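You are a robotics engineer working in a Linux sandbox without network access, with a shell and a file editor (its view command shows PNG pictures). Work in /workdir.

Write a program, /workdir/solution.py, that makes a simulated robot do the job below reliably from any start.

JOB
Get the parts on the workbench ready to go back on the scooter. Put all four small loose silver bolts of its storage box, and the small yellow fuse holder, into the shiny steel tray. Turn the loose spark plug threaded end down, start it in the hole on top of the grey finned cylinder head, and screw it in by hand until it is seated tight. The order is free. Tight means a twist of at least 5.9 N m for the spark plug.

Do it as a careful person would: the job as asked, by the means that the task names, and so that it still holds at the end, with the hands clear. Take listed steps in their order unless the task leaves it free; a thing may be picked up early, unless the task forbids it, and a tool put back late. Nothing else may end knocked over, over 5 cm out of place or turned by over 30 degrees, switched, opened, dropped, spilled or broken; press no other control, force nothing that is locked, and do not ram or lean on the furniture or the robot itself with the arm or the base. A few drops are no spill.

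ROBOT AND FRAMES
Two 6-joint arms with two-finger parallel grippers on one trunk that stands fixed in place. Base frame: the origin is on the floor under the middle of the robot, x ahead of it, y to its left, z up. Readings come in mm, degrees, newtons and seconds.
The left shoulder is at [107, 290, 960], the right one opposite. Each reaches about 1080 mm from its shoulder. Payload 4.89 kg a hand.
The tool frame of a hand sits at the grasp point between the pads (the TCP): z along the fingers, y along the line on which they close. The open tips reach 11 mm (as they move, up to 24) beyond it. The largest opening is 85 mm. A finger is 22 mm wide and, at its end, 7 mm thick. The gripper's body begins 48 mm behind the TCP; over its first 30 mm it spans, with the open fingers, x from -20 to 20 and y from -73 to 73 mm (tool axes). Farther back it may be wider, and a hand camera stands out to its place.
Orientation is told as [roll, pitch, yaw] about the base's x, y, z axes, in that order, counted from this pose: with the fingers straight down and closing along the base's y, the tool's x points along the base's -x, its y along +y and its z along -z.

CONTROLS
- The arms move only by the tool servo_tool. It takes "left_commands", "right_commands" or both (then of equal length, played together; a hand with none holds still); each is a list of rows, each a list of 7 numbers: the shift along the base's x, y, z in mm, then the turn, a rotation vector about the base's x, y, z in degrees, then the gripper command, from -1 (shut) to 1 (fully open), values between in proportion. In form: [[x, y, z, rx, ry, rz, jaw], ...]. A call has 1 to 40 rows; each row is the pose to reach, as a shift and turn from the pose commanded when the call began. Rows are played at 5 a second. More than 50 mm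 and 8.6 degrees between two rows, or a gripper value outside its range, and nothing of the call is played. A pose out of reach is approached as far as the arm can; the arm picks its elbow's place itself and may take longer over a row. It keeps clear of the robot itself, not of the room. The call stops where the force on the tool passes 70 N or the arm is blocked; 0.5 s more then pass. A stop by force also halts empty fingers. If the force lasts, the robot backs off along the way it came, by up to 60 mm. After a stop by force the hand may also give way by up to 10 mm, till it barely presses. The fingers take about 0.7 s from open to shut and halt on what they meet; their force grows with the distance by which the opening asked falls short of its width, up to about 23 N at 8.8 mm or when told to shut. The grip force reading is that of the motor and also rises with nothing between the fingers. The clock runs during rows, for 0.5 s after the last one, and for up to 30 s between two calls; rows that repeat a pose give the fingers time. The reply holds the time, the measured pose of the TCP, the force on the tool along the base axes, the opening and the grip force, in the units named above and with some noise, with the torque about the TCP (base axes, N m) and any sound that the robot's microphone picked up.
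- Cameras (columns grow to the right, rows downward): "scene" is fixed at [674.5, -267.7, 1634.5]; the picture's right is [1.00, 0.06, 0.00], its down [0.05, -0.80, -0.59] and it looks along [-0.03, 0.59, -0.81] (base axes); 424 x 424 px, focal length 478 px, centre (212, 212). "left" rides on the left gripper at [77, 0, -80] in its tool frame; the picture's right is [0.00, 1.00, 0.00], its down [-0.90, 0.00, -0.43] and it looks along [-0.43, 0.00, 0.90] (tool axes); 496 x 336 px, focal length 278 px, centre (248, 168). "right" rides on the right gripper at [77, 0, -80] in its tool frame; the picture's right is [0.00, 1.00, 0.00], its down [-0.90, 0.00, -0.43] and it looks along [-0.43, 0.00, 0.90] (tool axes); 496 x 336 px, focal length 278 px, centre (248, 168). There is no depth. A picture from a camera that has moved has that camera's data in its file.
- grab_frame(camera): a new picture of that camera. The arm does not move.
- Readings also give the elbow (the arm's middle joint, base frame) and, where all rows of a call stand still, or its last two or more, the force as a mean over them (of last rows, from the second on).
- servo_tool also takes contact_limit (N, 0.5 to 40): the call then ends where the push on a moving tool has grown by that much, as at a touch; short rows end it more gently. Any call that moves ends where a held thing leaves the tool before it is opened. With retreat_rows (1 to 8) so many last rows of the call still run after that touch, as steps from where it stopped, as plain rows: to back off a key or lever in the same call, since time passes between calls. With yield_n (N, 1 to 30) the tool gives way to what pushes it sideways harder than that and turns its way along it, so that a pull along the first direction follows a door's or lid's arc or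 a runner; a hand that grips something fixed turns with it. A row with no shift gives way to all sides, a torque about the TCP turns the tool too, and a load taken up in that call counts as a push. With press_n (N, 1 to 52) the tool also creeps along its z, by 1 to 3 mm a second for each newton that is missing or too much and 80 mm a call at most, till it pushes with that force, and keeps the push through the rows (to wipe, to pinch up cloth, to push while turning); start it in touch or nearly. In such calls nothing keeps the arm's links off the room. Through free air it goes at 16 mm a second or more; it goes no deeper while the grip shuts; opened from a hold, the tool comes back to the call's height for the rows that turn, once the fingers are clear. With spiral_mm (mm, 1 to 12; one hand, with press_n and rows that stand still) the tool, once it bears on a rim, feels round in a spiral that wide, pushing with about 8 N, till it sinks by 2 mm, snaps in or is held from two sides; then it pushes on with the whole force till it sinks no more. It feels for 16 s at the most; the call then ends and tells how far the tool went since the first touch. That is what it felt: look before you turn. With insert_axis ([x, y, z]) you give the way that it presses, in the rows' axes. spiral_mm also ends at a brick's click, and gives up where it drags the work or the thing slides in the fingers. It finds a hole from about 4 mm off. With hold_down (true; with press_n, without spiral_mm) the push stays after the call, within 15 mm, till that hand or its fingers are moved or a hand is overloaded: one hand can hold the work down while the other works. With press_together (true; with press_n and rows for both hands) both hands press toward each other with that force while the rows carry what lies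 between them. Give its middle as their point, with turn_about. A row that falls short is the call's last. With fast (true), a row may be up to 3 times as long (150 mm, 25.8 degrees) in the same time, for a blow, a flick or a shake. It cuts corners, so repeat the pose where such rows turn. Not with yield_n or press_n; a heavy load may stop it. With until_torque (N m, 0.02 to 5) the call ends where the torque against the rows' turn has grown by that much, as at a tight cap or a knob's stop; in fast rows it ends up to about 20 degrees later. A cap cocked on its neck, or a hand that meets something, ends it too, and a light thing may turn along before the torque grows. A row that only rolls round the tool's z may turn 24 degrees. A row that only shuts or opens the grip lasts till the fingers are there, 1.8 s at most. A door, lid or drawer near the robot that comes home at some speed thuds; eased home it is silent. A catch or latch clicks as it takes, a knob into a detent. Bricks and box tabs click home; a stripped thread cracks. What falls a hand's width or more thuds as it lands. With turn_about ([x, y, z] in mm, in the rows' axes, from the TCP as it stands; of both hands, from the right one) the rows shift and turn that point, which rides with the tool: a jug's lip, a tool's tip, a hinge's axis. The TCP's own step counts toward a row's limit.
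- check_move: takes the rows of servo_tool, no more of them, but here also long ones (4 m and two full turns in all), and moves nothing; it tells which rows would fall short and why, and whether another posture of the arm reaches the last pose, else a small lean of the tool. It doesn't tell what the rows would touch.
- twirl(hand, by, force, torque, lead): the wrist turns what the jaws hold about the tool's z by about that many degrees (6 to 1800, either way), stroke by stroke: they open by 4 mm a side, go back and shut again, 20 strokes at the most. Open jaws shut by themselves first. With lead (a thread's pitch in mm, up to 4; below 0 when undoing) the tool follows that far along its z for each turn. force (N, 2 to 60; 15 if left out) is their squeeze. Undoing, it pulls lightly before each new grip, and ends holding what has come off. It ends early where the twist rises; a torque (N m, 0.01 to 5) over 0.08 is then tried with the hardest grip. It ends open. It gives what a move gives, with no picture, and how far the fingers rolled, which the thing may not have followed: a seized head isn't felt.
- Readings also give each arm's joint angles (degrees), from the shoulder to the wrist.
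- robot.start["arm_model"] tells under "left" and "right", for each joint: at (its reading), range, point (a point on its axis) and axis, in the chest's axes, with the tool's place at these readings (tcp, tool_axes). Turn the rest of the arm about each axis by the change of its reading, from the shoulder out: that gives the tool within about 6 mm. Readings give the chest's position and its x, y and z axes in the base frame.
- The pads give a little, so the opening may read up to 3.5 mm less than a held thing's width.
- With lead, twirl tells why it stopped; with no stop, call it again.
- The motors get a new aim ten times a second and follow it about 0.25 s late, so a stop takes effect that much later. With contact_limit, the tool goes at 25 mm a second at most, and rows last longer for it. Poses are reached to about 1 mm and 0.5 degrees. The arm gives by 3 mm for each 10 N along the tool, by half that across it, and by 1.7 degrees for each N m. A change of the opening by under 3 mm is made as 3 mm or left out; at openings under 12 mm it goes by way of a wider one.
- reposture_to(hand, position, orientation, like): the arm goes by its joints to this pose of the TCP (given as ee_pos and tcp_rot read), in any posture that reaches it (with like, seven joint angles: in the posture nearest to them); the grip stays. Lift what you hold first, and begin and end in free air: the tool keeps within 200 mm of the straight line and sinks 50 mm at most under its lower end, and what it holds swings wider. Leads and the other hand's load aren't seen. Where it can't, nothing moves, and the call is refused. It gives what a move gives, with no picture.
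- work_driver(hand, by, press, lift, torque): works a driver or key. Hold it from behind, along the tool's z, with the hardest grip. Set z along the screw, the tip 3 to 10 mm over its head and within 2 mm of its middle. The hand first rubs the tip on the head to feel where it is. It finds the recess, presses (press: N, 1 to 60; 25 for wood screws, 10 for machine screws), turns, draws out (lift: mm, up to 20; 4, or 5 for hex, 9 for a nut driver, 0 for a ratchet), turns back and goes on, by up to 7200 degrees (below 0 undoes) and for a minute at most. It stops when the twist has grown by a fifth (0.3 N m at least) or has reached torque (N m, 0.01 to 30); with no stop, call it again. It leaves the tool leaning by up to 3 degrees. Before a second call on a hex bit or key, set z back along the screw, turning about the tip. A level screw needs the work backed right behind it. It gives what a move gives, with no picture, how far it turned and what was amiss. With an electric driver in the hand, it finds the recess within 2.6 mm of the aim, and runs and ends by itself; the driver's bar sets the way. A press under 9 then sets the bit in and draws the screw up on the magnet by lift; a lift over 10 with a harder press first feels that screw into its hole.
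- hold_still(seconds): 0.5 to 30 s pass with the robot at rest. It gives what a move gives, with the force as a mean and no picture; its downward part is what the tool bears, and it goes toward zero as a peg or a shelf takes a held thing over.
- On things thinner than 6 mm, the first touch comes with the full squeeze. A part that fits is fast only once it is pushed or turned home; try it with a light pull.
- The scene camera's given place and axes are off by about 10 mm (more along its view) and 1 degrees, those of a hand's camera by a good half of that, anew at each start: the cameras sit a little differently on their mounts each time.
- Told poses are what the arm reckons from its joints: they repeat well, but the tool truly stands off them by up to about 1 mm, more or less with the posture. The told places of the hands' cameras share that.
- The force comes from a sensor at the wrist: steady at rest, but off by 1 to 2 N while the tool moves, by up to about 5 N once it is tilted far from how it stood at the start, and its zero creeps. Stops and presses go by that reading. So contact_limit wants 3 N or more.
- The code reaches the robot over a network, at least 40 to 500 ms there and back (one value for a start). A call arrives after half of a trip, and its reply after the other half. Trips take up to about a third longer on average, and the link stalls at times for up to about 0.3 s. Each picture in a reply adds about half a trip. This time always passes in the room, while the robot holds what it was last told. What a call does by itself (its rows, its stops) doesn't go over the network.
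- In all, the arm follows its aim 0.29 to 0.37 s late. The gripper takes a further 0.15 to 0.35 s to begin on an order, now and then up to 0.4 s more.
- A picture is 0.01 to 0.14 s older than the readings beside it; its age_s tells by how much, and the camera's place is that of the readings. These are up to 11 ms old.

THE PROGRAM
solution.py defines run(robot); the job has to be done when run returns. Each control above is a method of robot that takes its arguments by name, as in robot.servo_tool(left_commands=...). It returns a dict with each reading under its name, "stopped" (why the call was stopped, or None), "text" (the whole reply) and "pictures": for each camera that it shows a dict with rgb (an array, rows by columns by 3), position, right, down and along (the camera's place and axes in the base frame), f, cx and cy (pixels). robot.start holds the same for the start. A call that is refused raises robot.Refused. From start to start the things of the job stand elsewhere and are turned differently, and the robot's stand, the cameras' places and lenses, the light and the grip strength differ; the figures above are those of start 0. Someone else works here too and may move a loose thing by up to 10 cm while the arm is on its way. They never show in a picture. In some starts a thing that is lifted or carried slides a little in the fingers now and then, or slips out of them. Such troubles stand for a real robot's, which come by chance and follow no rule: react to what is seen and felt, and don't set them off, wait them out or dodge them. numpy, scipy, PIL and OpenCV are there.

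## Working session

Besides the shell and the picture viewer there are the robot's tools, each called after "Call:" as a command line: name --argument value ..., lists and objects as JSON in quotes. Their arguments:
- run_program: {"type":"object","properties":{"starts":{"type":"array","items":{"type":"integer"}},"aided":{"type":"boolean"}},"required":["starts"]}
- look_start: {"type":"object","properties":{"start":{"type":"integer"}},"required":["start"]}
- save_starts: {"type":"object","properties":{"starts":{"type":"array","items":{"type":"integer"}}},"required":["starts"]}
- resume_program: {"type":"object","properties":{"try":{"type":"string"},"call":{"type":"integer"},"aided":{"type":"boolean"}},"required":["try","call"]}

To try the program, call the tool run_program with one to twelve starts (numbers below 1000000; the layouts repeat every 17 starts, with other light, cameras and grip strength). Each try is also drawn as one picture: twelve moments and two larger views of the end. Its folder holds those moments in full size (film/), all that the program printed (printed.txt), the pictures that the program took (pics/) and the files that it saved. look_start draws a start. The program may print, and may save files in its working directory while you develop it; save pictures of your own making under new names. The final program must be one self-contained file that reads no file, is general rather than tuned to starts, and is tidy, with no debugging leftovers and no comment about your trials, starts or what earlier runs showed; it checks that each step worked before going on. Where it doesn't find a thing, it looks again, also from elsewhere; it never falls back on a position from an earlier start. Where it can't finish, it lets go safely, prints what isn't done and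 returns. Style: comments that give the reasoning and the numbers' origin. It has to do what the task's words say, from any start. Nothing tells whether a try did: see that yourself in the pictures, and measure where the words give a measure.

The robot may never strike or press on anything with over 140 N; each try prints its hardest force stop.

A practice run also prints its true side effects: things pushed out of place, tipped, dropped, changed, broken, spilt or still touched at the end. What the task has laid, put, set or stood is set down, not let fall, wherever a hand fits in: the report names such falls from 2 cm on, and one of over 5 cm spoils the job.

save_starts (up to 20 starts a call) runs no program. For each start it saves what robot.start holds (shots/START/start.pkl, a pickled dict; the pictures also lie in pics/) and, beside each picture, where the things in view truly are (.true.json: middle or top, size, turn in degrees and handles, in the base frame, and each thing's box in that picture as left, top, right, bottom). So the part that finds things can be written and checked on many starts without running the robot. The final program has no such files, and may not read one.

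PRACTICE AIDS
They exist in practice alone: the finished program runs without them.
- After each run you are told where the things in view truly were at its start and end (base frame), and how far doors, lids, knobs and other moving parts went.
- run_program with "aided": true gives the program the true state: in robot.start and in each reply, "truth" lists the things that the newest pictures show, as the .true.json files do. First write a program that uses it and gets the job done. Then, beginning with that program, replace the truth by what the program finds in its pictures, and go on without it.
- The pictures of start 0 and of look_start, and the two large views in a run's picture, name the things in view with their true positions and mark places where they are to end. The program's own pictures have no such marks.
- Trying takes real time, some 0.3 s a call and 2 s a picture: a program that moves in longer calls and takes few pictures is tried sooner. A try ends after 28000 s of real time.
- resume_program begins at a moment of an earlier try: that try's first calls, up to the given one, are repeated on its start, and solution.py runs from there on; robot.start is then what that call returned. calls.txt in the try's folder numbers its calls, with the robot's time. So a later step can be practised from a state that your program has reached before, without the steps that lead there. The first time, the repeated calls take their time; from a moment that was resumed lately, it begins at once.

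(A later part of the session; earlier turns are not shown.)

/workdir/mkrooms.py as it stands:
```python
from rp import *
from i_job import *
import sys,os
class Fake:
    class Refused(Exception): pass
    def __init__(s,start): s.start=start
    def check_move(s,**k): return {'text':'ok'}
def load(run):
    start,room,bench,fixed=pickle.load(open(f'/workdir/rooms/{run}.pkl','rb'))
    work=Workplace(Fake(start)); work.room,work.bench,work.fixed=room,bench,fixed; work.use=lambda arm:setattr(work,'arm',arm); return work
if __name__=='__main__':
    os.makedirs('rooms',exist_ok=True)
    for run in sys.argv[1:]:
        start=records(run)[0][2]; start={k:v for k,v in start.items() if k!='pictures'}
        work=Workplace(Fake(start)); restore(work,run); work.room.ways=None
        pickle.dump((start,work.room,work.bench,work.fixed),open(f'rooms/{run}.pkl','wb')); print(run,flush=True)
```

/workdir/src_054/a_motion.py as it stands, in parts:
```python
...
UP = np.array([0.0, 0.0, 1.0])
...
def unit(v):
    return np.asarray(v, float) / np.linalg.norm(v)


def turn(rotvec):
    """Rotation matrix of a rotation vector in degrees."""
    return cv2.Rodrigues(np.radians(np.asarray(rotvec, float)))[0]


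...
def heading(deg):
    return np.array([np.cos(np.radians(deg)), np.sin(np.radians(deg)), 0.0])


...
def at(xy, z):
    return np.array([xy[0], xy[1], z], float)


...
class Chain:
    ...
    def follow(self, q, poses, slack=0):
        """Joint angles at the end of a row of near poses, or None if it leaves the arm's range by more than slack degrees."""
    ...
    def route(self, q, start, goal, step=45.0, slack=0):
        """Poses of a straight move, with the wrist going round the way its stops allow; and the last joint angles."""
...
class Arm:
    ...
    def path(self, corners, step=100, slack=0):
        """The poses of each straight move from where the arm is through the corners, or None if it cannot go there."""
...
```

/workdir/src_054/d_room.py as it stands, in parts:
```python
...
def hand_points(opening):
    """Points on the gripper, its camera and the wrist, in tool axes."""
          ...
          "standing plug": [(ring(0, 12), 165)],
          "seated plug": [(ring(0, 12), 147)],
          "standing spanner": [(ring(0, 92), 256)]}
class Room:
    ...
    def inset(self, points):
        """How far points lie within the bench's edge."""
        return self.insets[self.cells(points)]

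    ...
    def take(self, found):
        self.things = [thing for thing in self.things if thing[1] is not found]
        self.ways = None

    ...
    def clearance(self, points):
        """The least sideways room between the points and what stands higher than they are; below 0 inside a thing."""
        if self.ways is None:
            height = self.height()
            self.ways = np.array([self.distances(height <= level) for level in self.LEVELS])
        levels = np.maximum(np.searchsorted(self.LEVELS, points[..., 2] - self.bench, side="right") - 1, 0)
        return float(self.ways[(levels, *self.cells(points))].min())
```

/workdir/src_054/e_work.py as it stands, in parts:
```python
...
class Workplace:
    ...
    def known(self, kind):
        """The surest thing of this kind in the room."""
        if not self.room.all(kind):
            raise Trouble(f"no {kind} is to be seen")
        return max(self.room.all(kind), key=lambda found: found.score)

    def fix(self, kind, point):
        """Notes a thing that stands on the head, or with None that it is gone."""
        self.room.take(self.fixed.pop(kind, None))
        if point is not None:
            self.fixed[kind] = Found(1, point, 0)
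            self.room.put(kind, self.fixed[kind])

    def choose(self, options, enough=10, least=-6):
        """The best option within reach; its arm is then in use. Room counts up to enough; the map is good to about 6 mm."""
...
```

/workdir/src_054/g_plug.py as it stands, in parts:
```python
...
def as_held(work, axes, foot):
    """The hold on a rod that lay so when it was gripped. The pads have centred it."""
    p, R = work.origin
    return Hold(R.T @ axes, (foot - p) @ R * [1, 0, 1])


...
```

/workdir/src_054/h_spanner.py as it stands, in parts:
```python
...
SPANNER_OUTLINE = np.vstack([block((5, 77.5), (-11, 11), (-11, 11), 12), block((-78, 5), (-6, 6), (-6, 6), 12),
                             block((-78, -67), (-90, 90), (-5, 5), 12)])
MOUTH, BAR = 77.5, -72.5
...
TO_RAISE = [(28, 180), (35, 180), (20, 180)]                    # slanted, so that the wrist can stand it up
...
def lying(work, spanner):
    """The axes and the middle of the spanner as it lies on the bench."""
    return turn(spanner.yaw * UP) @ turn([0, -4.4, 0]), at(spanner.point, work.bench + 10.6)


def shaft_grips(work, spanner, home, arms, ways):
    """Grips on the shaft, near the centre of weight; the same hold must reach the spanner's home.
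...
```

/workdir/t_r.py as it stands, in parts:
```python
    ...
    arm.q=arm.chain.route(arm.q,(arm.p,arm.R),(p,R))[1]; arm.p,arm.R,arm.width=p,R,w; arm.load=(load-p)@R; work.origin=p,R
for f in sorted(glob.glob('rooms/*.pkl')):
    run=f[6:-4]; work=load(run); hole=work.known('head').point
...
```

```bash
cd /workdir; (OMP_NUM_THREADS=1 OPENBLAS_NUM_THREADS=1 python mkrooms.py 050_start95 050_start96 050_start97 050_start98 050_start99 > s1.out 2>&1 &)
cat > t_tip.py <<'E'
from mkrooms import *
import time
np.set_printoptions(precision=0,suppress=True,linewidth=220)
def put(work,arm,p,R,w,load):
    arm.q=arm.chain.route(arm.q,(arm.p,arm.R),(p,R))[1]; arm.p,arm.R,arm.width=p,R,w; arm.load=(load-p)@R; work.origin=p,R
for f in sorted(glob.glob('rooms/*.pkl')):
    run=f[6:-4]; work=load(run); hole=work.known('head').point
    sp=work.known('spanner'); work.fix('seated plug',hole); work.room.take(sp)
    o=work.choose(shaft_grips(work,sp,sp,work.arms,TO_RAISE)); arm=o.arm; p,R=o.poses[0]; p=p+2*R[:,2]
    axes,mid=lying(work,sp); put(work,arm,p,R,11.6,mid+SPANNER_OUTLINE@axes.T)
    hold=as_held(work,axes,mid+MOUTH*axes[:,0])
    points = arm.p + 3 * UP + np.vstack([hand_points(11.6), arm.load]) @ arm.R.T
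    shift = max([np.zeros(3)] + [18 * heading(angle) for angle in range(0, 360, 30)], key=lambda shift: min(work.room.clearance(points + shift), 5))
    print(run,'L',int(run.split('start')[1])%17,arm.side,'shift(own axes)',shift@axes,'clear %.0f'%work.room.clearance(points),'inset of mouth %.0f'%work.room.inset(mid+MOUTH*axes[:,0]),'roll %.0f'%np.degrees(np.arcsin(R[2,1])))
    axis=hold.axes[:,0]; pitch=unit(np.cross(UP,R@axis))*np.degrees(np.arccos(-R[2]@axis)); hand=hand_points(12); mouth=p+R@hold.foot
    for off in (0,20,-20):
        T=[turn(off*k/12*UP)@turn(pitch*k/12)@R for k in range(1,13)]
        P=[(at(mouth-Rk@hold.foot,work.bench+3-(np.vstack([hand,arm.load])@Rk[2]).min()),Rk) for Rk in T]
        ok=arm.path(P) is not None
        q=arm.q
        for pose in P:
            q=arm.chain.follow(q,[pose],slack=60) if q is not None else None
        print('   off',off,ok,q,'hand',np.array([work.room.clearance(q+hand@S.T) for q,S in P]).min().round(),'load',np.array([work.room.clearance(q+arm.load@S.T) for q,S in P]))
E
OMP_NUM_THREADS=1 python t_tip.py
```

```text
049_start83 L 15 left shift(own axes) [18.  0. -1.] clear 3 inset of mouth 62 roll 15
   off 0 False [ -41.   52.   61.   67.   35. -141.] hand 42.0 load [ 3.  4.  4.  7. 15. 25. 46. 63. 58. 55. 52. 50.]
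   off 20 True [ -43.   41.   87.  111.   25. -110.] hand 40.0 load [ 2. -6. -4.  9. 23. 37. 46. 41. 40. 40. 44. 54.]
   off -20 False [ -37.   70.   23.   36.   48. -157.] hand 48.0 load [ 8. 10. 14. 20. 25. 29. 43. 58. 73. 71. 65. 57.]
049_start84 L 16 left shift(own axes) [18.  0. -1.] clear -4 inset of mouth 58 roll 15
   off 0 True [ -20.   40.   92.  120.   24. -103.] hand 40.0 load [-4. -4.  3.  7. 15. 30. 45. 60. 57. 55. 52. 50.]
   off 20 True [-19.  42. 106. 178.  28. -55.] hand 37.0 load [-6. -6.  2.  3. 21. 43. 45. 40. 40. 40. 44. 54.]
   off -20 True [ -18.   49.   67.   73.   33. -137.] hand 46.0 load [ 5.  8. 11. 17. 24. 30. 39. 51. 64. 70. 64. 56.]
049_start85 L 0 left shift(own axes) [17.  5. -1.] clear 2 inset of mouth 60 roll 15
   off 0 True [-55.  36. 109. 154.  24. -79.] hand 40.0 load [ 2.  2.  3.  8. 14. 27. 48. 61. 57. 52. 49. 47.]
   off 20 True [-52.  40. 116. 202.  35. -39.] hand 38.0 load [-6. -8. -4.  4. 18. 40. 46. 40. 39. 40. 43. 51.]
   off -20 True [ -54.   39.   89.   97.   28. -124.] hand 44.0 load [ 5.  9. 15. 20. 22. 29. 44. 63. 75. 70. 61. 53.]
049_start86 L 1 left shift(own axes) [18.  0. -1.] clear 4 inset of mouth 58 roll 15
   off 0 True [ -29.   49.   70.   89.   27. -123.] hand 43.0 load [ 4.  4.  4.  9. 15. 28. 42. 54. 58. 55. 51. 50.]
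   off 20 True [-30.  44.  92. 147.  24. -78.] hand 40.0 load [ 2. -4. -4. 11. 21. 33. 45. 41. 40. 40. 44. 54.]
   off -20 False [ -27.   64.   35.   49.   39. -147.] hand 48.0 load [ 8. 11. 15. 20. 25. 31. 39. 49. 64. 72. 65. 56.]
049_start87 L 2 left shift(own axes) [18.  0. -1.] clear 2 inset of mouth 62 roll 15
   off 0 True [ -22.   46.   79.  108.   25. -109.] hand 40.0 load [ 2.  2.  5.  9. 15. 25. 46. 60. 56. 52. 50. 47.]
   off 20 True [-22.  45.  95. 167.  27. -61.] hand 38.0 load [-6. -4. -6.  4. 20. 37. 43. 41. 40. 40. 44. 52.]
   off -20 False [ -20.   58.   48.   61.   34. -140.] hand 46.0 load [ 4.  9. 14. 17. 22. 30. 43. 80. 78. 72. 63. 57.]
049_start88 L 3 left shift(own axes) [18.  0. -1.] clear 2 inset of mouth 58 roll 15
   off 0 True [-17.  52.  71. 116.  24. -97.] hand 40.0 load [ 2.  2.  3.  7. 16. 29. 47. 63. 58. 56. 54. 50.]
   off 20 True [-16.  51.  86. 172.  29. -51.] hand 37.0 load [-8. -6.  2.  4. 26. 42. 45. 42. 40. 42. 46. 56.]
   off -20 False [ -16.   65.   35.   61.   31. -135.] hand 46.0 load [ 4. 10. 14. 16. 21. 30. 39. 51. 66. 72. 66. 58.]
050_start100 L 15 left shift(own axes) [18.  0. -1.] clear 4 inset of mouth 62 roll 15
   off 0 False [ -41.   52.   61.   67.   35. -141.] hand 43.0 load [ 4.  4.  5.  9. 18. 28. 49. 63. 58. 56. 52. 46.]
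   off 20 True [ -43.   42.   88.  111.   25. -109.] hand 40.0 load [-4. -4. -4.  9. 22. 40. 44. 41. 40. 41. 44. 54.]
   off -20 False [ -37.   70.   24.   36.   48. -157.] hand 49.0 load [ 5. 11. 15. 20. 24. 31. 45. 55. 72. 72. 65. 58.]
050_start101 L 16 left shift(own axes) [18.  0. -1.] clear -4 inset of mouth 58 roll 15
   off 0 True [ -20.   40.   92.  120.   24. -103.] hand 40.0 load [-4.  2.  3.  9. 15. 24. 40. 55. 56. 53. 50. 50.]
   off 20 True [-19.  42. 105. 178.  28. -56.] hand 37.0 load [-6. -6. -4.  3. 18. 33. 44. 41. 40. 42. 46. 54.]
   off -20 True [ -18.   49.   66.   73.   33. -138.] hand 46.0 load [ 3.  8. 10. 15. 21. 30. 39. 49. 59. 72. 63. 58.]
050_start102 L 0 left shift(own axes) [17. -4. -1.] clear 3 inset of mouth 60 roll 15
   off 0 True [-55.  36. 108. 156.  24. -78.] hand 42.0 load [ 3.  3.  3.  4. 16. 28. 48. 59. 55. 52. 49. 47.]
   off 20 True [-52.  40. 116. 202.  35. -38.] hand 37.0 load [-4. -8. -4.  4. 20. 39. 44. 41. 40. 41. 45. 53.]
   off -20 True [ -54.   39.   89.   98.   27. -123.] hand 43.0 load [ 7. 11. 15. 20. 24. 27. 42. 63. 75. 70. 64. 57.]
050_start103 L 1 left shift(own axes) [18.  0. -1.] clear 2 inset of mouth 62 roll 15
   off 0 True [ -29.   49.   70.   89.   28. -123.] hand 43.0 load [ 2.  2.  5.  9. 15. 25. 35. 48. 58. 54. 52. 50.]
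   off 20 True [-30.  44.  93. 147.  24. -78.] hand 38.0 load [-4. -4. -4.  7. 12. 25. 43. 42. 40. 43. 46. 54.]
   off -20 False [ -27.   64.   36.   49.   39. -148.] hand 46.0 load [ 8. 10. 16. 20. 25. 30. 42. 47. 60. 68. 64. 56.]
050_start104 L 2 left shift(own axes) [18.  0. -1.] clear 4 inset of mouth 58 roll 15
   off 0 True [ -22.   46.   79.  108.   25. -109.] hand 46.0 load [ 4.  4.  5.  9. 16. 27. 46. 63. 58. 54. 51. 50.]
   off 20 True [-22.  45.  96. 167.  27. -61.] hand 40.0 load [ 2. -4.  2.  5. 14. 39. 46. 42. 40. 42. 46. 54.]
   off -20 False [ -20.   58.   49.   62.   34. -140.] hand 49.0 load [ 8. 11. 18. 21. 27. 31. 45. 78. 81. 74. 64. 56.]
050_start105 L 3 left shift(own axes) [18.  0. -1.] clear 2 inset of mouth 62 roll 15
   off 0 True [-17.  52.  71. 117.  24. -97.] hand 40.0 load [ 2. -4.  3.  7. 16. 27. 48. 62. 57. 53. 51. 50.]
   off 20 True [-16.  51.  85. 172.  30. -51.] hand 36.0 load [-6. -6. -4.  5. 26. 40. 45. 41. 40. 42. 46. 54.]
   off -20 False [ -16.   66.   35.   60.   31. -134.] hand 43.0 load [ 5.  8. 13. 17. 22. 30. 42. 51. 69. 73. 64. 56.]
```

```bash
cd /workdir; ls; wc -l src/*; cmp solution.py solution_054.py && echo same; ls rooms | head -50; ps aux | grep python | head
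```

```text
__pycache__
build.py
cal.pkl
cal0.pkl
cal1.pkl
dev.py
devlog.py
devtail.txt
dm.py
ed.py
exp1.py
exp2.py
final.py
lg.sh
log.txt
m205.py
mend.py
mkrooms.py
mksight.py
mont.py
mpl.py
mrec.py
p0.txt
p1.txt
pics
rec.pkl
rooms
rooms_old
rp.py
runs
s0.out
s1.out
selfc.pkl
shots
show.py
sight0.pkl
sight1.pkl
sm.sh
solution.py
solution_052.py
solution_054.py
src
src_036
src_043
src_046
src_048
src_052
src_054
start0
t_b.py
t_bolt.py
t_c.py
t_cal.py
t_e.py
t_f.py
t_h.py
t_m.py
t_mos.py
t_p.py
t_q.py
t_r.py
t_s.py
t_t.py
t_tip.py
t_u.py
t_v.py
t_w.py
t_x.py
t_y.py
testtail.txt
v
      0 src/__pycache__
    236 src/a_motion.py
    177 src/b_views.py
    225 src/c_find.py
    134 src/d_room.py
    283 src/e_work.py
    110 src/f_parts.py
    252 src/g_plug.py
    201 src/h_spanner.py
     17 src/head.txt
     36 src/i_job.py
   1671 total
same
049_start83.pkl
049_start84.pkl
049_start85.pkl
049_start86.pkl
049_start87.pkl
049_start88.pkl
049_start89.pkl
050_start100.pkl
050_start101.pkl
050_start102.pkl
050_start103.pkl
050_start104.pkl
050_start105.pkl
agent    13270  0.0  0.0   4320  2632 ?        S    11:21   0:00 grep pythonwc: src/__pycache__: Is a directory
```

```bash
cd /workdir; cat src/h_spanner.py
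```

```text
from g_plug import *
from contextlib import suppress

# The spanner, from its middle: the socket's mouth at 77.5 mm, the T bar at -72.5. It lies with the socket raised by 4 degrees.
SPANNER_OUTLINE = np.vstack([block((5, 77.5), (-11, 11), (-11, 11), 12), block((-78, 5), (-6, 6), (-6, 6), 12),
                             block((-78, -67), (-90, 90), (-5, 5), 12)])
MOUTH, BAR = 77.5, -72.5
OVER = 52 + SLIDE                       # so high over the boss, the mouth clears the seated plug by 5 mm
TIGHT, AIM = 5.9, 7.2                   # N m: what is asked, and that with a margin for the sensor and the socket's drag
# Ways to take the spanner, the best first: by how much the fingers lean toward its socket, and the hand's yaw on it.
TO_RAISE = [(28, 180), (35, 180), (20, 180)]                    # slanted, so that the wrist can stand it up
TO_SHIFT = list(product((0, 15, -15, 28), (180, 0)))            # from whichever side is free


def lying(work, spanner):
    """The axes and the middle of the spanner as it lies on the bench."""
    return turn(spanner.yaw * UP) @ turn([0, -4.4, 0]), at(spanner.point, work.bench + 10.6)


def shaft_grips(work, spanner, home, arms, ways):
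    """Grips on the shaft, near the centre of weight; the same hold must reach the spanner's home.

    The shaft has twelve flats and rolls off its edges, so the hand is rolled by 15 degrees to meet two flats.
    """
    for arm, (lean, yaw), rolled in product(arms, ways, (15, -15)):
        poses = []
        for axes, middle in lying(work, spanner), lying(work, home):
            R, p = axes @ turn([rolled, 0, 0]) @ attitude(yaw, (lean - 4.4, 0, 0)), middle - 14 * axes[:, 0]
            # The finger tips go as deep as they can, their lowest corner 1.5 mm over the bench.
            p = p + R[:, 2] * ((p + hand_points(24) @ R.T)[:, 2].min() - work.bench - 1.5) / -R[2, 2]
            poses += [(p, R), (p + 60 * UP, R)]
        yield Option(abs(lean - ways[0][0]) / 4, arm, 24, poses)


def take_spanner(work, home, ways):
    room, spanner = work.room, work.known("spanner")
    room.take(spanner)
    option = work.choose(shaft_grips(work, spanner, home, work.arms, ways))
    room.put("spanner", spanner)
    if option:
        spanner = work.examine("spanner", spanner)
        room.take(spanner)
        option = work.choose(shaft_grips(work, spanner, home, [work.arm], ways))
    if option is None:
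        raise Trouble("the spanner lies where it cannot be taken")
    axes, middle = lying(work, spanner)
    work.pick(option, (9, 15), middle + SPANNER_OUTLINE @ axes.T, deeper=2.5)
    return as_held(work, axes, middle + MOUTH * axes[:, 0])


def lay_spanner(work, hold, home):
    """Lays the spanner down as it lay at first, but up to 15 mm farther from its neighbours."""
    arm, (axes, middle) = work.arm, lying(work, home)
    R = axes @ hold.axes.T
    p = middle + MOUTH * axes[:, 0] - R @ hold.foot
    points = p + np.vstack([hand_points(25), arm.load]) @ R.T
    shifts = [np.zeros(3)] + [15 * heading(angle) for angle in range(0, 360, 30)]
    shift = max((shift for shift in shifts if arm.reaches((p + shift, R))),
                key=lambda shift: min(work.room.clearance(points + shift), 18), default=None)
    if shift is None:
        raise Trouble("the arm does not reach the spanner's place")
    if arm.R[2] @ hold.axes[:, 0] < -0.5:                       # it is upright
        *via, last = rearing(work, hold, (p + shift + 22 * UP, R), yaw_of(hold, arm.R))[::-1]
        work.travel(*(via or [last])[0])
        arm.go(*last, via=via[1:])
    if not work.set_down(p + shift, R, early=12):
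        raise Trouble("the spanner does not come to lie in its place")
    work.room.put("spanner", home._replace(point=home.point + shift))


def lower_socket(arm, hold, centre, above, R):
    """Feels the socket's way down from the pose above the plug; tells whether it is over the hexagon."""
    mouth = lambda: (arm.p + arm.R @ hold.foot - centre)[2]
    # The mouth may land on the terminal, 47 mm over the boss, or on the ceramic, 39 to 34, which it passes from 3 mm off.
    # From the collar down, 17, it is guided. The pads centre it, so it can be off only in the direction of their lean.
    for off in 0, 4, -4, 8, -8, 12, -12:
        spot = above + off * heading(yaw_of(hold, R))
        arm.go(spot, R, within=0.7, via=[(at(arm.p, above[2]), R)])
        arm.feel(spot - (OVER + 6) * UP, R, step=3)
        if mouth() < 32:
            break
    # Over the plug, and not beside it, the socket is held from both sides.
    arm.play([[0, 0, 3, 0, 0, 0]])
    across, forces = unit(np.cross(arm.R[:, 2], UP)), []
    for shift in 5, -10, 5:
        arm.play([np.r_[shift * across, 0, 0, 0]] * 3)
        forces.append(arm.force @ across)
    return mouth() < 35 and forces[1] - forces[0] > 1.8


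def fit_socket(work, hold, centre, corners):
    """Sets the spanner on the plug, its T bar along the hexagon's corners, and lets go. Returns the hold's yaw."""
    arm, options = work.arm, []
    for yaw in corners + np.arange(30, 360, 60):
        # The hand has to get there again when the spanner has turned by some 20 degrees.
        poses = [upright(hold, centre + height * UP, yaw - turned) for turned, height in ((0, OVER), (0, 0), (25, 0), (25, OVER))]
        options.append(Option(abs(wrap(yaw - 10 - bearing(centre - arm.chain.base))) / 15, arm, 40, poses))
    option = work.choose(options)
    if option is None:
        raise Trouble("the hand has no room to set the spanner on the plug")
    above, R = option.poses[0]
    stand_up(work, hold, (above, R))
    try:
        if not lower_socket(arm, hold, centre, above, R):
            arm.move(at(arm.p, above[2]), arm.R)
            raise Trouble("the socket does not go over the plug")
    except Lost as lost:
        print(f"Over the plug, {lost}")                         # it has most likely dropped onto it, as the twist will show
    # If it still stands on the hexagon's corners, it sinks by its own weight once it is turned.
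    yaw, arm.load = yaw_of(hold, arm.R), None
    arm.grip(40)
    work.fix("standing spanner", centre)
    arm.go(arm.p - 70 * arm.R[:, 2], arm.R)
    return yaw


def lever(work, centre, yaw):
    """Turns the T bar with the flanks of the open fingers, as a pure couple. Returns the twist and the spanner's new yaw."""
    middle, options = centre + (MOUTH - BAR - 2) * UP, []
    for arm, lean, back in product(work.arms, (0, 6, 12), (0, 180)):
        # The fingers start 45 degrees off the bar and meet it at 20; the plug is tight some 15 degrees later.
        R = attitude(yaw + back + 45, lean * heading(bearing(centre - arm.chain.base) + 30))
        poses = [(middle + 45 * UP, R), (middle + 45 * UP, turn(-85 * UP) @ R)]
        options.append(Option(lean + np.linalg.norm(centre - arm.chain.base) / 100, arm, 85, poses))
    option = work.choose(options)
    if option is None:
        raise Trouble("no arm reaches the spanner's T bar")
    arm, (above, R) = option.arm, option.poses[0]
    arm.opening = 85
    work.travel(above, R)
    arm.go(above, R, within=1)
    if arm.feel(middle, R, step=5):
        arm.go(above, R)
        raise Trouble("the fingers do not get past the T bar")
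    arm.rest()
    free, twist, asked = arm.moment[2], 0.0, 0
    while twist < AIM and asked < 80:
        # Arm and seat together take up at most 0.6 N m for each degree that is asked.
        step = np.clip((AIM - twist) / 0.6, 0.8, 6)
        if arm.play([[0, 0, 0, 0, 0, -step / 2]] + [[0, 0, 0, 0, 0, -step]] * 3):
            break
        twist, asked = arm.moment[2] - free, asked + step
    yaw += min(wrap(bearing(arm.R[:, 1]) - bearing(R[:, 1])) + 25, 0)
    arm.play([[0, 0, 0, 0, 0, 3 * k] for k in range(1, 10)])
    arm.move(above, R)
    return twist, yaw


def pull_spanner(work, arm, hold, centre, yaw):
    """Takes the spanner off the plug."""
    work.use(arm)
    p, R = upright(hold, centre, yaw)
    arm.opening = 40
    work.travel(p - 130 * R[:, 2], R)
    arm.go(p - 40 * R[:, 2], R, within=1)
    arm.feel(p, R, step=8, limit=5)
    if 9 < arm.grip(0) < 15:
        arm.load = np.vstack([hold.foot + (SPANNER_OUTLINE + [slid - MOUTH, 0, 0]) @ hold.axes.T for slid in (0, SLIDE)])
        with suppress(Lost):                                    # it then sinks back onto the plug
            if not arm.feel(p + OVER * UP, R, step=3, limit=20):
                return work.fix("standing spanner", None)
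    arm.load = None
    arm.grip(40)
    arm.go(arm.p - 130 * R[:, 2], R)
    raise Trouble("the spanner does not come off the plug")


class Tightening:
    """The last few degrees, with the spanner: at 60 N and 9 mm from the axis, fingers slip over the corners at 0.55 N m."""

    def __init__(self, centre, corners):
        self.centre, self.corners = centre, corners
        self.twist = 0.0
        self.home = None                # where the spanner lay at first
        self.standing = None            # the arm, hold and yaw with which it was left on the plug

    def advance(self, work):
        """Goes on from wherever the spanner is, till the plug is tight and the spanner back in its place."""
        if work.room.all("spanner") or not self.standing:
            spanner, self.standing = work.known("spanner"), None
            self.home = self.home or spanner
            work.fix("standing spanner", None)
            # Half of the 5 cm and 30 degrees by which it may be out of place, as after a slip.
            if np.linalg.norm(spanner.point - self.home.point) > 25 or abs(wrap(spanner.yaw - self.home.yaw)) > 15:
                lay_spanner(work, take_spanner(work, self.home, TO_SHIFT), self.home)
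            if self.twist >= TIGHT:
                return
            hold = take_spanner(work, self.home, TO_RAISE)
            self.standing = work.arm, hold, fit_socket(work, hold, self.centre, self.corners)
        arm, hold, yaw = self.standing
        for _ in range(3):
            if self.twist < AIM:
                twist, yaw = lever(work, self.centre, yaw)
                self.twist, self.standing, self.corners = max(twist, self.twist), (arm, hold, yaw), yaw + 90
        # The same hold lays it on the same side. It is now taken 5 mm deeper, by which it will sink onto the bench.
        hold = hold._replace(foot=hold.foot - 5 * np.cross(hold.axes[:, 0], [0, 1, 0]))
        pull_spanner(work, arm, hold, self.centre, yaw)
        self.standing = None
        lay_spanner(work, hold, self.home)
        if self.twist < TIGHT:
            raise Trouble(f"the twist rose to {self.twist:.1f} N m only")
```

```bash
cd /workdir; cat src/head.txt src/a_motion.py src/d_room.py
```

```text
"""Puts four bolts and a fuse holder into the steel tray, and screws the spark plug into the cylinder head.

The hand cameras look over the bench, which gives their own errors, a height map and the things' places. Each thing is
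then found again from close by, taken, and put where it belongs; the fingers' width and the wrist's force check each step.
The fingers start the plug and run it down to its seat. They cannot give the twist that is asked for, so the last few
degrees are turned with the hand plug spanner from the bench, which is then laid back.
Lengths are in mm, angles in degrees, and places in the base frame unless a comment says otherwise.
"""
from collections import namedtuple
from contextlib import suppress
from functools import cached_property, partial
from itertools import islice, product

import cv2
import numpy as np
from scipy import ndimage, optimize
from scipy.spatial.transform import Rotation
import numpy as np
import cv2
from scipy import ndimage, optimize
from scipy.spatial.transform import Rotation

UP = np.array([0.0, 0.0, 1.0])
TOOL_DOWN = np.diag([-1.0, 1.0, -1.0])      # the tool's axes at roll, pitch, yaw = 0


class Trouble(Exception):
    """A step did not work; the message says what was seen or felt."""


class Lost(Trouble):
    """What the fingers carried has slipped out."""


def unit(v):
    return np.asarray(v, float) / np.linalg.norm(v)


def turn(rotvec):
    """Rotation matrix of a rotation vector in degrees."""
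    return cv2.Rodrigues(np.radians(np.asarray(rotvec, float)))[0]


def rotvec(R):
    return Rotation.from_matrix(R).as_rotvec(degrees=True)


def heading(deg):
    return np.array([np.cos(np.radians(deg)), np.sin(np.radians(deg)), 0.0])


def bearing(v):
    return float(np.degrees(np.arctan2(v[1], v[0])))


def wrap(deg, period=360.0):
    return (deg + period / 2) % period - period / 2


def at(xy, z):
    return np.array([xy[0], xy[1], z], float)


def attitude(yaw, lean=(0.0, 0.0, 0.0)):
    """Tool axes: fingers down and turned by yaw, then swung toward the level vector lean by its length in degrees."""
    return turn(np.cross(lean, UP)) @ turn(yaw * UP) @ TOOL_DOWN


def yaw_and_lean(R):
    """The inverse of attitude."""
    level = at(R[:, 2], 0)
    lean = level / max(np.linalg.norm(level), 1e-9) * np.degrees(np.arccos(np.clip(-R[2, 2], -1, 1)))
    return bearing(-(turn(np.cross(lean, UP)).T @ R)[:, 0]), lean


class Chain:
    """An arm's kinematics from robot.start["arm_model"], to plan within reach and joint limits."""

    def __init__(self, start, side):
        model = start["arm_model"][side]
        chest, axes = np.array(start["chest position"]), np.array(start["chest axes"]).T
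        self.used = [i for i, (low, high) in enumerate(model["range"]) if high > low]
        self.q0 = np.array(model["at"])[self.used]
        self.points = np.array(model["point"])[self.used] @ axes.T + chest
        self.axes = np.array([unit(a) for a in np.array(model["axis"])[self.used] @ axes.T])
        self.tcp, self.tool = axes @ model["tcp"] + chest, axes @ np.array(model["tool_axes"]).T
        self.base = self.points[0]
        # Stay 4 degrees off all stops, and well off the stretched elbow and the flat wrist, where the arm loses a direction.
        self.low, self.high = (np.array(model["range"])[self.used] + [4, -4]).T
        self.low[2], self.low[4], self.high[4] = 14, 20, 160
        self.high[2], self.low[3] = 158, 70                     # past these, the wrist and the hand meet the shoulder

    def forward(self, q):
        R, t, points, axes = np.eye(3), np.zeros(3), [], []
        for point, axis, change in zip(self.points, self.axes, q - self.q0):
            points.append(R @ point + t)
            axes.append(R @ axis)
            R = R @ turn(axis * change)
            t = points[-1] - R @ point
        return R @ self.tcp + t, R @ self.tool, np.array(points), np.array(axes)

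    def follow(self, q, poses, slack=0):
        """Joint angles at the end of a row of near poses, or None if it leaves the arm's range by more than slack degrees."""
        # The wrist has to stay in front of the trunk. An arm that stands at a limit may leave it.
        low, high = np.minimum(self.low, q - 1) - slack, np.maximum(self.high, q + 1) + slack
        trunk = min(self.base[0] + 80, self.forward(q)[2][4, 0] - 2) - 5 * slack
        for p, R in poses:
            for _ in range(12):
                tcp, tool, points, axes = self.forward(q)
                miss = np.r_[p - tcp, 200 * cv2.Rodrigues(R @ tool.T)[0].ravel()]    # 200 mm weighs a radian
                if np.abs(miss).max() < 0.5:
                    break
                J = np.vstack([np.cross(axes, tcp - points).T, 200 * axes.T])
                q = q + np.clip(np.degrees(np.linalg.solve(J.T @ J + 25 * np.eye(6), J.T @ miss)), -20, 20)
            else:
                return None
            if (q < low).any() or (q > high).any() or points[4, 0] < trunk:
                return None
        return q

    def route(self, q, start, goal, step=45.0, slack=0):
        """Poses of a straight move, with the wrist going round the way its stops allow; and the last joint angles."""
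        (p0, R0), (p1, R1) = start, goal
        (yaw0, lean0), (yaw1, lean1) = yaw_and_lean(R0), yaw_and_lean(R1)
        short = wrap(yaw1 - yaw0)
        for spin in (short, short - np.copysign(360, short)):
            swing = np.linalg.norm(lean1 - lean0)
            # Rows may be 50 mm and 8.6 degrees apart.
            n = int(np.ceil(max(np.linalg.norm(p1 - p0) / step, (abs(spin) + swing) / 8, 1)))
            poses = [(p0 + (p1 - p0) * s, attitude(yaw0 + spin * s, lean0 + (lean1 - lean0) * s))
                     for s in np.arange(1, n + 1) / n]
            end = self.follow(q, poses, slack)
            if end is not None:
                return poses, end
        return None, None

    def ceiling(self, q, p, R):
        """How high the tool can rise straight up from a pose that it has at the joint angles q."""
        for rise in range(20, 440, 20):
            q = self.follow(q, [(p + rise * UP, R)])
            if q is None:
                break
        return p[2] + max(rise - 30, 0)

    def easing(self, p):
        """The level direction from a place toward the middle of the arm's reach."""
        offset = at(p - self.base, 0)
        return unit(offset) * np.sign(550 - np.linalg.norm(offset))


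class Arm:
    """One arm with its gripper and force sensor."""

    def __init__(self, robot, side):
        self.robot, self.side = robot, side
        self.chain = Chain(robot.start, side)
        self.opening = 85.0
        self.load = None                # points of what the fingers carry, in tool axes
        self.read(robot.start)

    def read(self, reply):
        get = lambda name: reply[f"{self.side}_{name}"]
        self.p = np.array(get("ee_pos"), float)
        self.R = Rotation.from_euler("xyz", get("tcp_rot"), degrees=True).as_matrix() @ TOOL_DOWN
        self.q = np.array(get("joint angles"), float)[self.chain.used]
        self.force, self.moment = np.array(get("ft_force"), float), np.array(get("moment"), float)
        self.width = float(get("grip_width"))
        if self.load is not None and self.width < 3:
            self.load = None
            raise Lost(f"it slipped out of the {self.side} hand at {np.round(self.p)}")

    def rest(self):
        self.read(self.robot.hold_still(seconds=0.5))

    def send(self, control, rows, **options):
        """Hands rows of shift and turn, with the opening last asked for, to one of the robot's controls."""
        rows = [[float(v) for v in row] + [self.opening / 42.5 - 1] for row in rows]
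        try:
            return control(**{f"{self.side}_commands": rows}, **options)
        except self.robot.Refused as refusal:
            raise Trouble(f"the {self.side} arm refused a move: {refusal}") from refusal

    def play(self, rows, **options):
        """Plays rows of shift and turn; tells why they were stopped, if so."""
        reply = self.send(self.robot.servo_tool, rows, **options)
        self.read(reply)
        if reply["stopped"] and self.load is not None:
            self.rest()                 # fingers that have lost their load need a moment to shut
        return reply["stopped"]

    def grip(self, opening):
        self.opening = min(float(opening), 85.0)
        self.play([np.zeros(6)])
        return self.width

    def path(self, corners, step=100, slack=0):
        """The poses of each straight move from where the arm is through the corners, or None if it cannot go there."""
        q, here, legs = self.q, (self.p, self.R), []
        for corner in corners:
            poses, q = self.chain.route(q, here, corner, step, slack)
            if q is None:
                return None
            here, legs = corner, legs + [poses]
        return legs

    def reaches(self, *poses):
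        return self.path(poses) is not None

    def hindered(self, *poses):
        """Whether the robot's own body or the other arm is in the way to poses that the arm reaches."""
        legs, rows, last = self.path(poses), [], np.zeros(3)
        # The check lets a row pass that is short by 5 mm, which is too much for a grip: so it is asked for 10 mm lower.
        legs[0].append((poses[0][0] - 10 * UP, poses[0][1]))
        way = [pose for leg in legs for pose in leg]
        for p, R in way[::-(len(way) // 40 + 1)][::-1]:
            # Past half a turn, the rotation vector has to grow on instead of flipping over.
            short = rotvec(R @ self.R.T)
            last = min(short, short * (1 - 360 / max(np.linalg.norm(short), 1e-9)), key=lambda v: np.linalg.norm(v - last))
            rows.append(np.r_[p - self.p, last])
        return "fall short" in self.send(self.robot.check_move, rows)["text"]

    def move(self, p, R, step=45.0, via=(), **options):
        """A move in straight lines; tells why it was stopped, if so."""
        legs = self.path([*via, (p, R)], step) or self.path([*via, (p, R)], step, slack=3)    # it may just touch a limit
        if legs is None:
            raise Trouble(f"the {self.side} arm does not reach {np.round(p)}")
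        poses = [pose for leg in legs for pose in leg]
        while poses:
            # A call takes 40 rows, and its rotation vectors are unique only below half a turn.
            turns = [rotvec(Rk @ self.R.T) for _, Rk in poses[:40]]
            n = next((k for k, t in enumerate(turns) if np.linalg.norm(t) > 165), len(turns))
            stopped = self.play([np.r_[pk - self.p, t] for (pk, _), t in zip(poses[:n], turns)], **options)
            if stopped:
                return stopped
            poses = poses[n:]
        return None

    def go(self, p, R, within=3.0, via=()):
        """A move through free air. Rows count from the commanded pose, so a second move takes out what the first has missed."""
        for corners in via, (), ():
            stopped = self.move(p, R, via=corners)
            if stopped:
                raise Trouble(f"the {self.side} arm was stopped at {np.round(self.p)}: {stopped}")
            # A degree of the tool's turn moves the finger tips and what they hold by about a millimetre.
            miss = max(np.linalg.norm(p - self.p), np.linalg.norm(rotvec(R @ self.R.T)))
            if miss < within:
                return
        if miss > 3:
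            raise Trouble(f"the {self.side} arm fell short of {np.round(p)}")

    def feel(self, p, R, step=2.0, limit=4):
        """Moves till the push has grown by limit newtons; tells whether it has. Rows of 2 mm overshoot a touch by about 6 N."""
        return self.move(p, R, step, contact_limit=limit) is not None
from c_find import *


def block(x, y, z, step):
    """Points that fill a box, at most step apart."""
    spans = [np.linspace(low, high, int(np.ceil((high - low) / step)) + 1) for low, high in (x, y, z)]
    return np.stack(np.meshgrid(*spans), axis=-1).reshape(-1, 3)


def tip_length(opening):
    """How far the finger tips reach beyond the TCP: they swing forward on an arc as they shut."""
    return np.interp(opening, [0, 30, 60, 85], [24.5, 23.5, 19, 11])


def hand_points(opening):
    """Points on the gripper, its camera and the wrist, in tool axes."""
    tip, gap = tip_length(opening), opening / 2
    # Each slice of a finger: how far behind the tip, half its width, its outer side.
    slices = (0, 11, gap + 7), (10, 11, gap + 9), (22, 11, gap + 16), (36, 14, gap + 25), (55, 20, 50 + gap / 2), (85, 20, 73)
    finger = np.vstack([block((-half, half), (gap, outer), (tip - back,) * 2, 8 + back / 4) for back, half, outer in slices])
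    camera = block((52, 102), (-27, 27), (-105, -55), 26)
    wrist = [radius * heading(angle) + z * UP
             for z, radius in ((-90, 42), (-150, 45), (-210, 60), (-280, 75)) for angle in range(0, 360, 30)]
    return np.vstack([finger, finger * [1, -1, 1], camera, wrist])


# What the known things take up: regions in the axes of their shapes, each with its height. The first holds all the others.
BODIES = {"head": [(box(-90, 90, 97), 0), (box(-76, 76, 96), 24), (box(-90, 90, 36), 80), (box(-56, 56, 56), 100)],
          "tray": [(rim(-60, 8), 0), (rim(-12, -5), 12), (rim(-5, 0), 26)],
          "spanner": [(both(box(-86, 86, 19), box(-86, -59, 98)), 0), (both(box(-78, 78, 11), box(-78, -67, 90)), 24)],
          "plug": [(box(-39, 39, 15), 0), (box(-33, 33, 9), 18)],
          "fuse": [(box(-24, 52, 15), 0), (box(-18, 46, 9), 14)],
          "bolt": [(ring(0, 17), 0), (ring(0, 10), 22)],
          "standing plug": [(ring(0, 12), 165)],
          "seated plug": [(ring(0, 12), 147)],
          "standing spanner": [(ring(0, 92), 256)]}


class Room:
    """How high things stand on the bench. A place is empty wherever a camera sees bare wood behind it."""

    LEVELS = np.array([1, 8, 16, 24, 32, 44, 58, 72, 86, 100, 125, 150, 190, 260])

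    def __init__(self, views, bench, marks):
        self.patch, self.bench = Patch([630, 0, bench], (480, 840), 3), bench
        self.xy = self.patch.points()[..., :2]
        standing = self.outline(Chart(views, self.patch), marks)
        self.insets, self.carved = self.distances(standing), np.zeros(standing.shape)
        # A ray that passes the bench's edge tells nothing, unless it meets a floor that looks like the wood.
        ends = (view.lift(np.dstack(np.indices(view.clear.shape)[::-1]), bench) for view in views)
        woods = [np.float32(np.dstack([wooden(view.tones), self.inset(end) > 0])) for view, end in zip(views, ends)]
        for level, above in zip(self.LEVELS, np.r_[self.LEVELS[1:], 260]):
            drawn = [view.draw(self.layer(level), wood, farthest=700) for view, wood in zip(views, woods)]
            shown = sum(ok * (wood.max(axis=-1) > 0.5) for wood, ok in drawn)
            bare = sum(ok * (wood[..., 0] > 0.5) for wood, ok in drawn)
            # Metal may mirror the wood in one view, so a third of them, or three, have to agree.
            standing = standing & (bare < np.clip(shown / 3, 1, 3))
            if level == self.LEVELS[0]:
                standing = ndimage.binary_opening(standing & (shown > 0), np.ones((2, 2)))
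            self.carved[standing] = above
        self.carved = ndimage.grey_closing(self.carved, 5)      # brown labels and the like carve narrow holes
        self.bulky = ndimage.binary_opening(self.carved > 44, iterations=4)      # wider than a bolt
        self.carved[self.flat(views) & (self.carved > 32)] = 32
        self.things, self.ways = [], None

    def layer(self, level):
        return Patch(at(self.patch.middle, self.bench + level), self.patch.half * self.patch.scale, self.patch.scale)

    def flat(self, views):
        """Where the views show one pattern on a level under 30 mm. A wide, low thing hides much wood and so seems tall."""
        patterns, agreement = [blur(view.tones[..., 0], 1) - blur(view.tones[..., 0], 4) for view in views], 0
        for level in 14, 20, 26:
            drawn, shown = map(np.array, zip(*[view.draw(self.layer(level), pattern) for view, pattern in zip(views, patterns)]))
            others = shown.sum(axis=0) - 1
            total, power = (drawn * shown).sum(axis=0), (drawn ** 2 * shown).sum(axis=0)
            # The outline is left out, and plain surfaces count for little: the foot of a tall thing would agree too.
            weight = ndimage.binary_erosion(self.carved > level, iterations=4) & (others > 1)
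            agreement = np.maximum(agreement, blur((total ** 2 - power) * weight, 7) / (blur(power * others * weight, 7) + 0.004))
        return agreement > 0.36

    def outline(self, chart, marks):
        """The bench top: the hull of the well lit wood that has marks at its level. The floor may be as brown."""
        labels, _ = ndimage.label(ndimage.binary_opening(chart.seen & wooden(chart.tones) & (chart.light > -0.4), iterations=2))
        counts = np.bincount(labels[self.cells(marks)])
        wood = np.isin(labels, np.flatnonzero(counts > len(marks) / 20)) & (labels > 0)
        hull = cv2.convexHull(np.argwhere(wood)[:, ::-1].astype(np.int32))
        return ndimage.binary_erosion(cv2.fillConvexPoly(np.zeros(wood.shape, np.uint8), hull, 1), iterations=2)

    def cells(self, points):
        pixels = np.clip(np.round(self.patch.pixel(points)).astype(int), 0, np.subtract(self.patch.size, 1))
        return pixels[..., 1], pixels[..., 0]

    def distances(self, region):
        """How far each cell lies within the region; below 0 outside it."""
        within = lambda cells: np.minimum(cv2.distanceTransform(cells.astype(np.uint8), cv2.DIST_L2, 5), 40)
        return (within(region) - within(~region) - 0.5) * self.patch.scale

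    def inset(self, points):
        """How far points lie within the bench's edge."""
        return self.insets[self.cells(points)]

    def on_top(self, points):
        return self.inset(points) > -15                         # a thing may jut out over the edge

    def put(self, kind, found):
        """Enters a known thing; its true outline replaces the carved one."""
        own = inside(found, BODIES[kind][0][0], self.xy) & (~self.bulky | (kind in ("head", "tray")))
        self.carved[own], self.bulky[own] = 0, False
        self.things.append((kind, found))
        self.ways = None

    def take(self, found):
        self.things = [thing for thing in self.things if thing[1] is not found]
        self.ways = None

    def all(self, kind):
        return [found for name, found in self.things if name == kind]

    def vacant(self, points):
        """Where a small part may lie: on the bench, and neither within a known thing nor within a bulky one."""
        taken = [inside(found, BODIES[kind][0][0], points) for kind, found in self.things if kind != "bolt"]
        return self.on_top(points) & ~self.bulky[self.cells(points)] & ~np.any(taken, axis=0)

    def height(self):
        known = [inside(found, region, self.xy) * height for kind, found in self.things for region, height in BODIES[kind]]
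        return np.max([self.carved, *known], axis=0)

    def clearance(self, points):
        """The least sideways room between the points and what stands higher than they are; below 0 inside a thing."""
        if self.ways is None:
            height = self.height()
            self.ways = np.array([self.distances(height <= level) for level in self.LEVELS])
        levels = np.maximum(np.searchsorted(self.LEVELS, points[..., 2] - self.bench, side="right") - 1, 0)
        return float(self.ways[(levels, *self.cells(points))].min())
```

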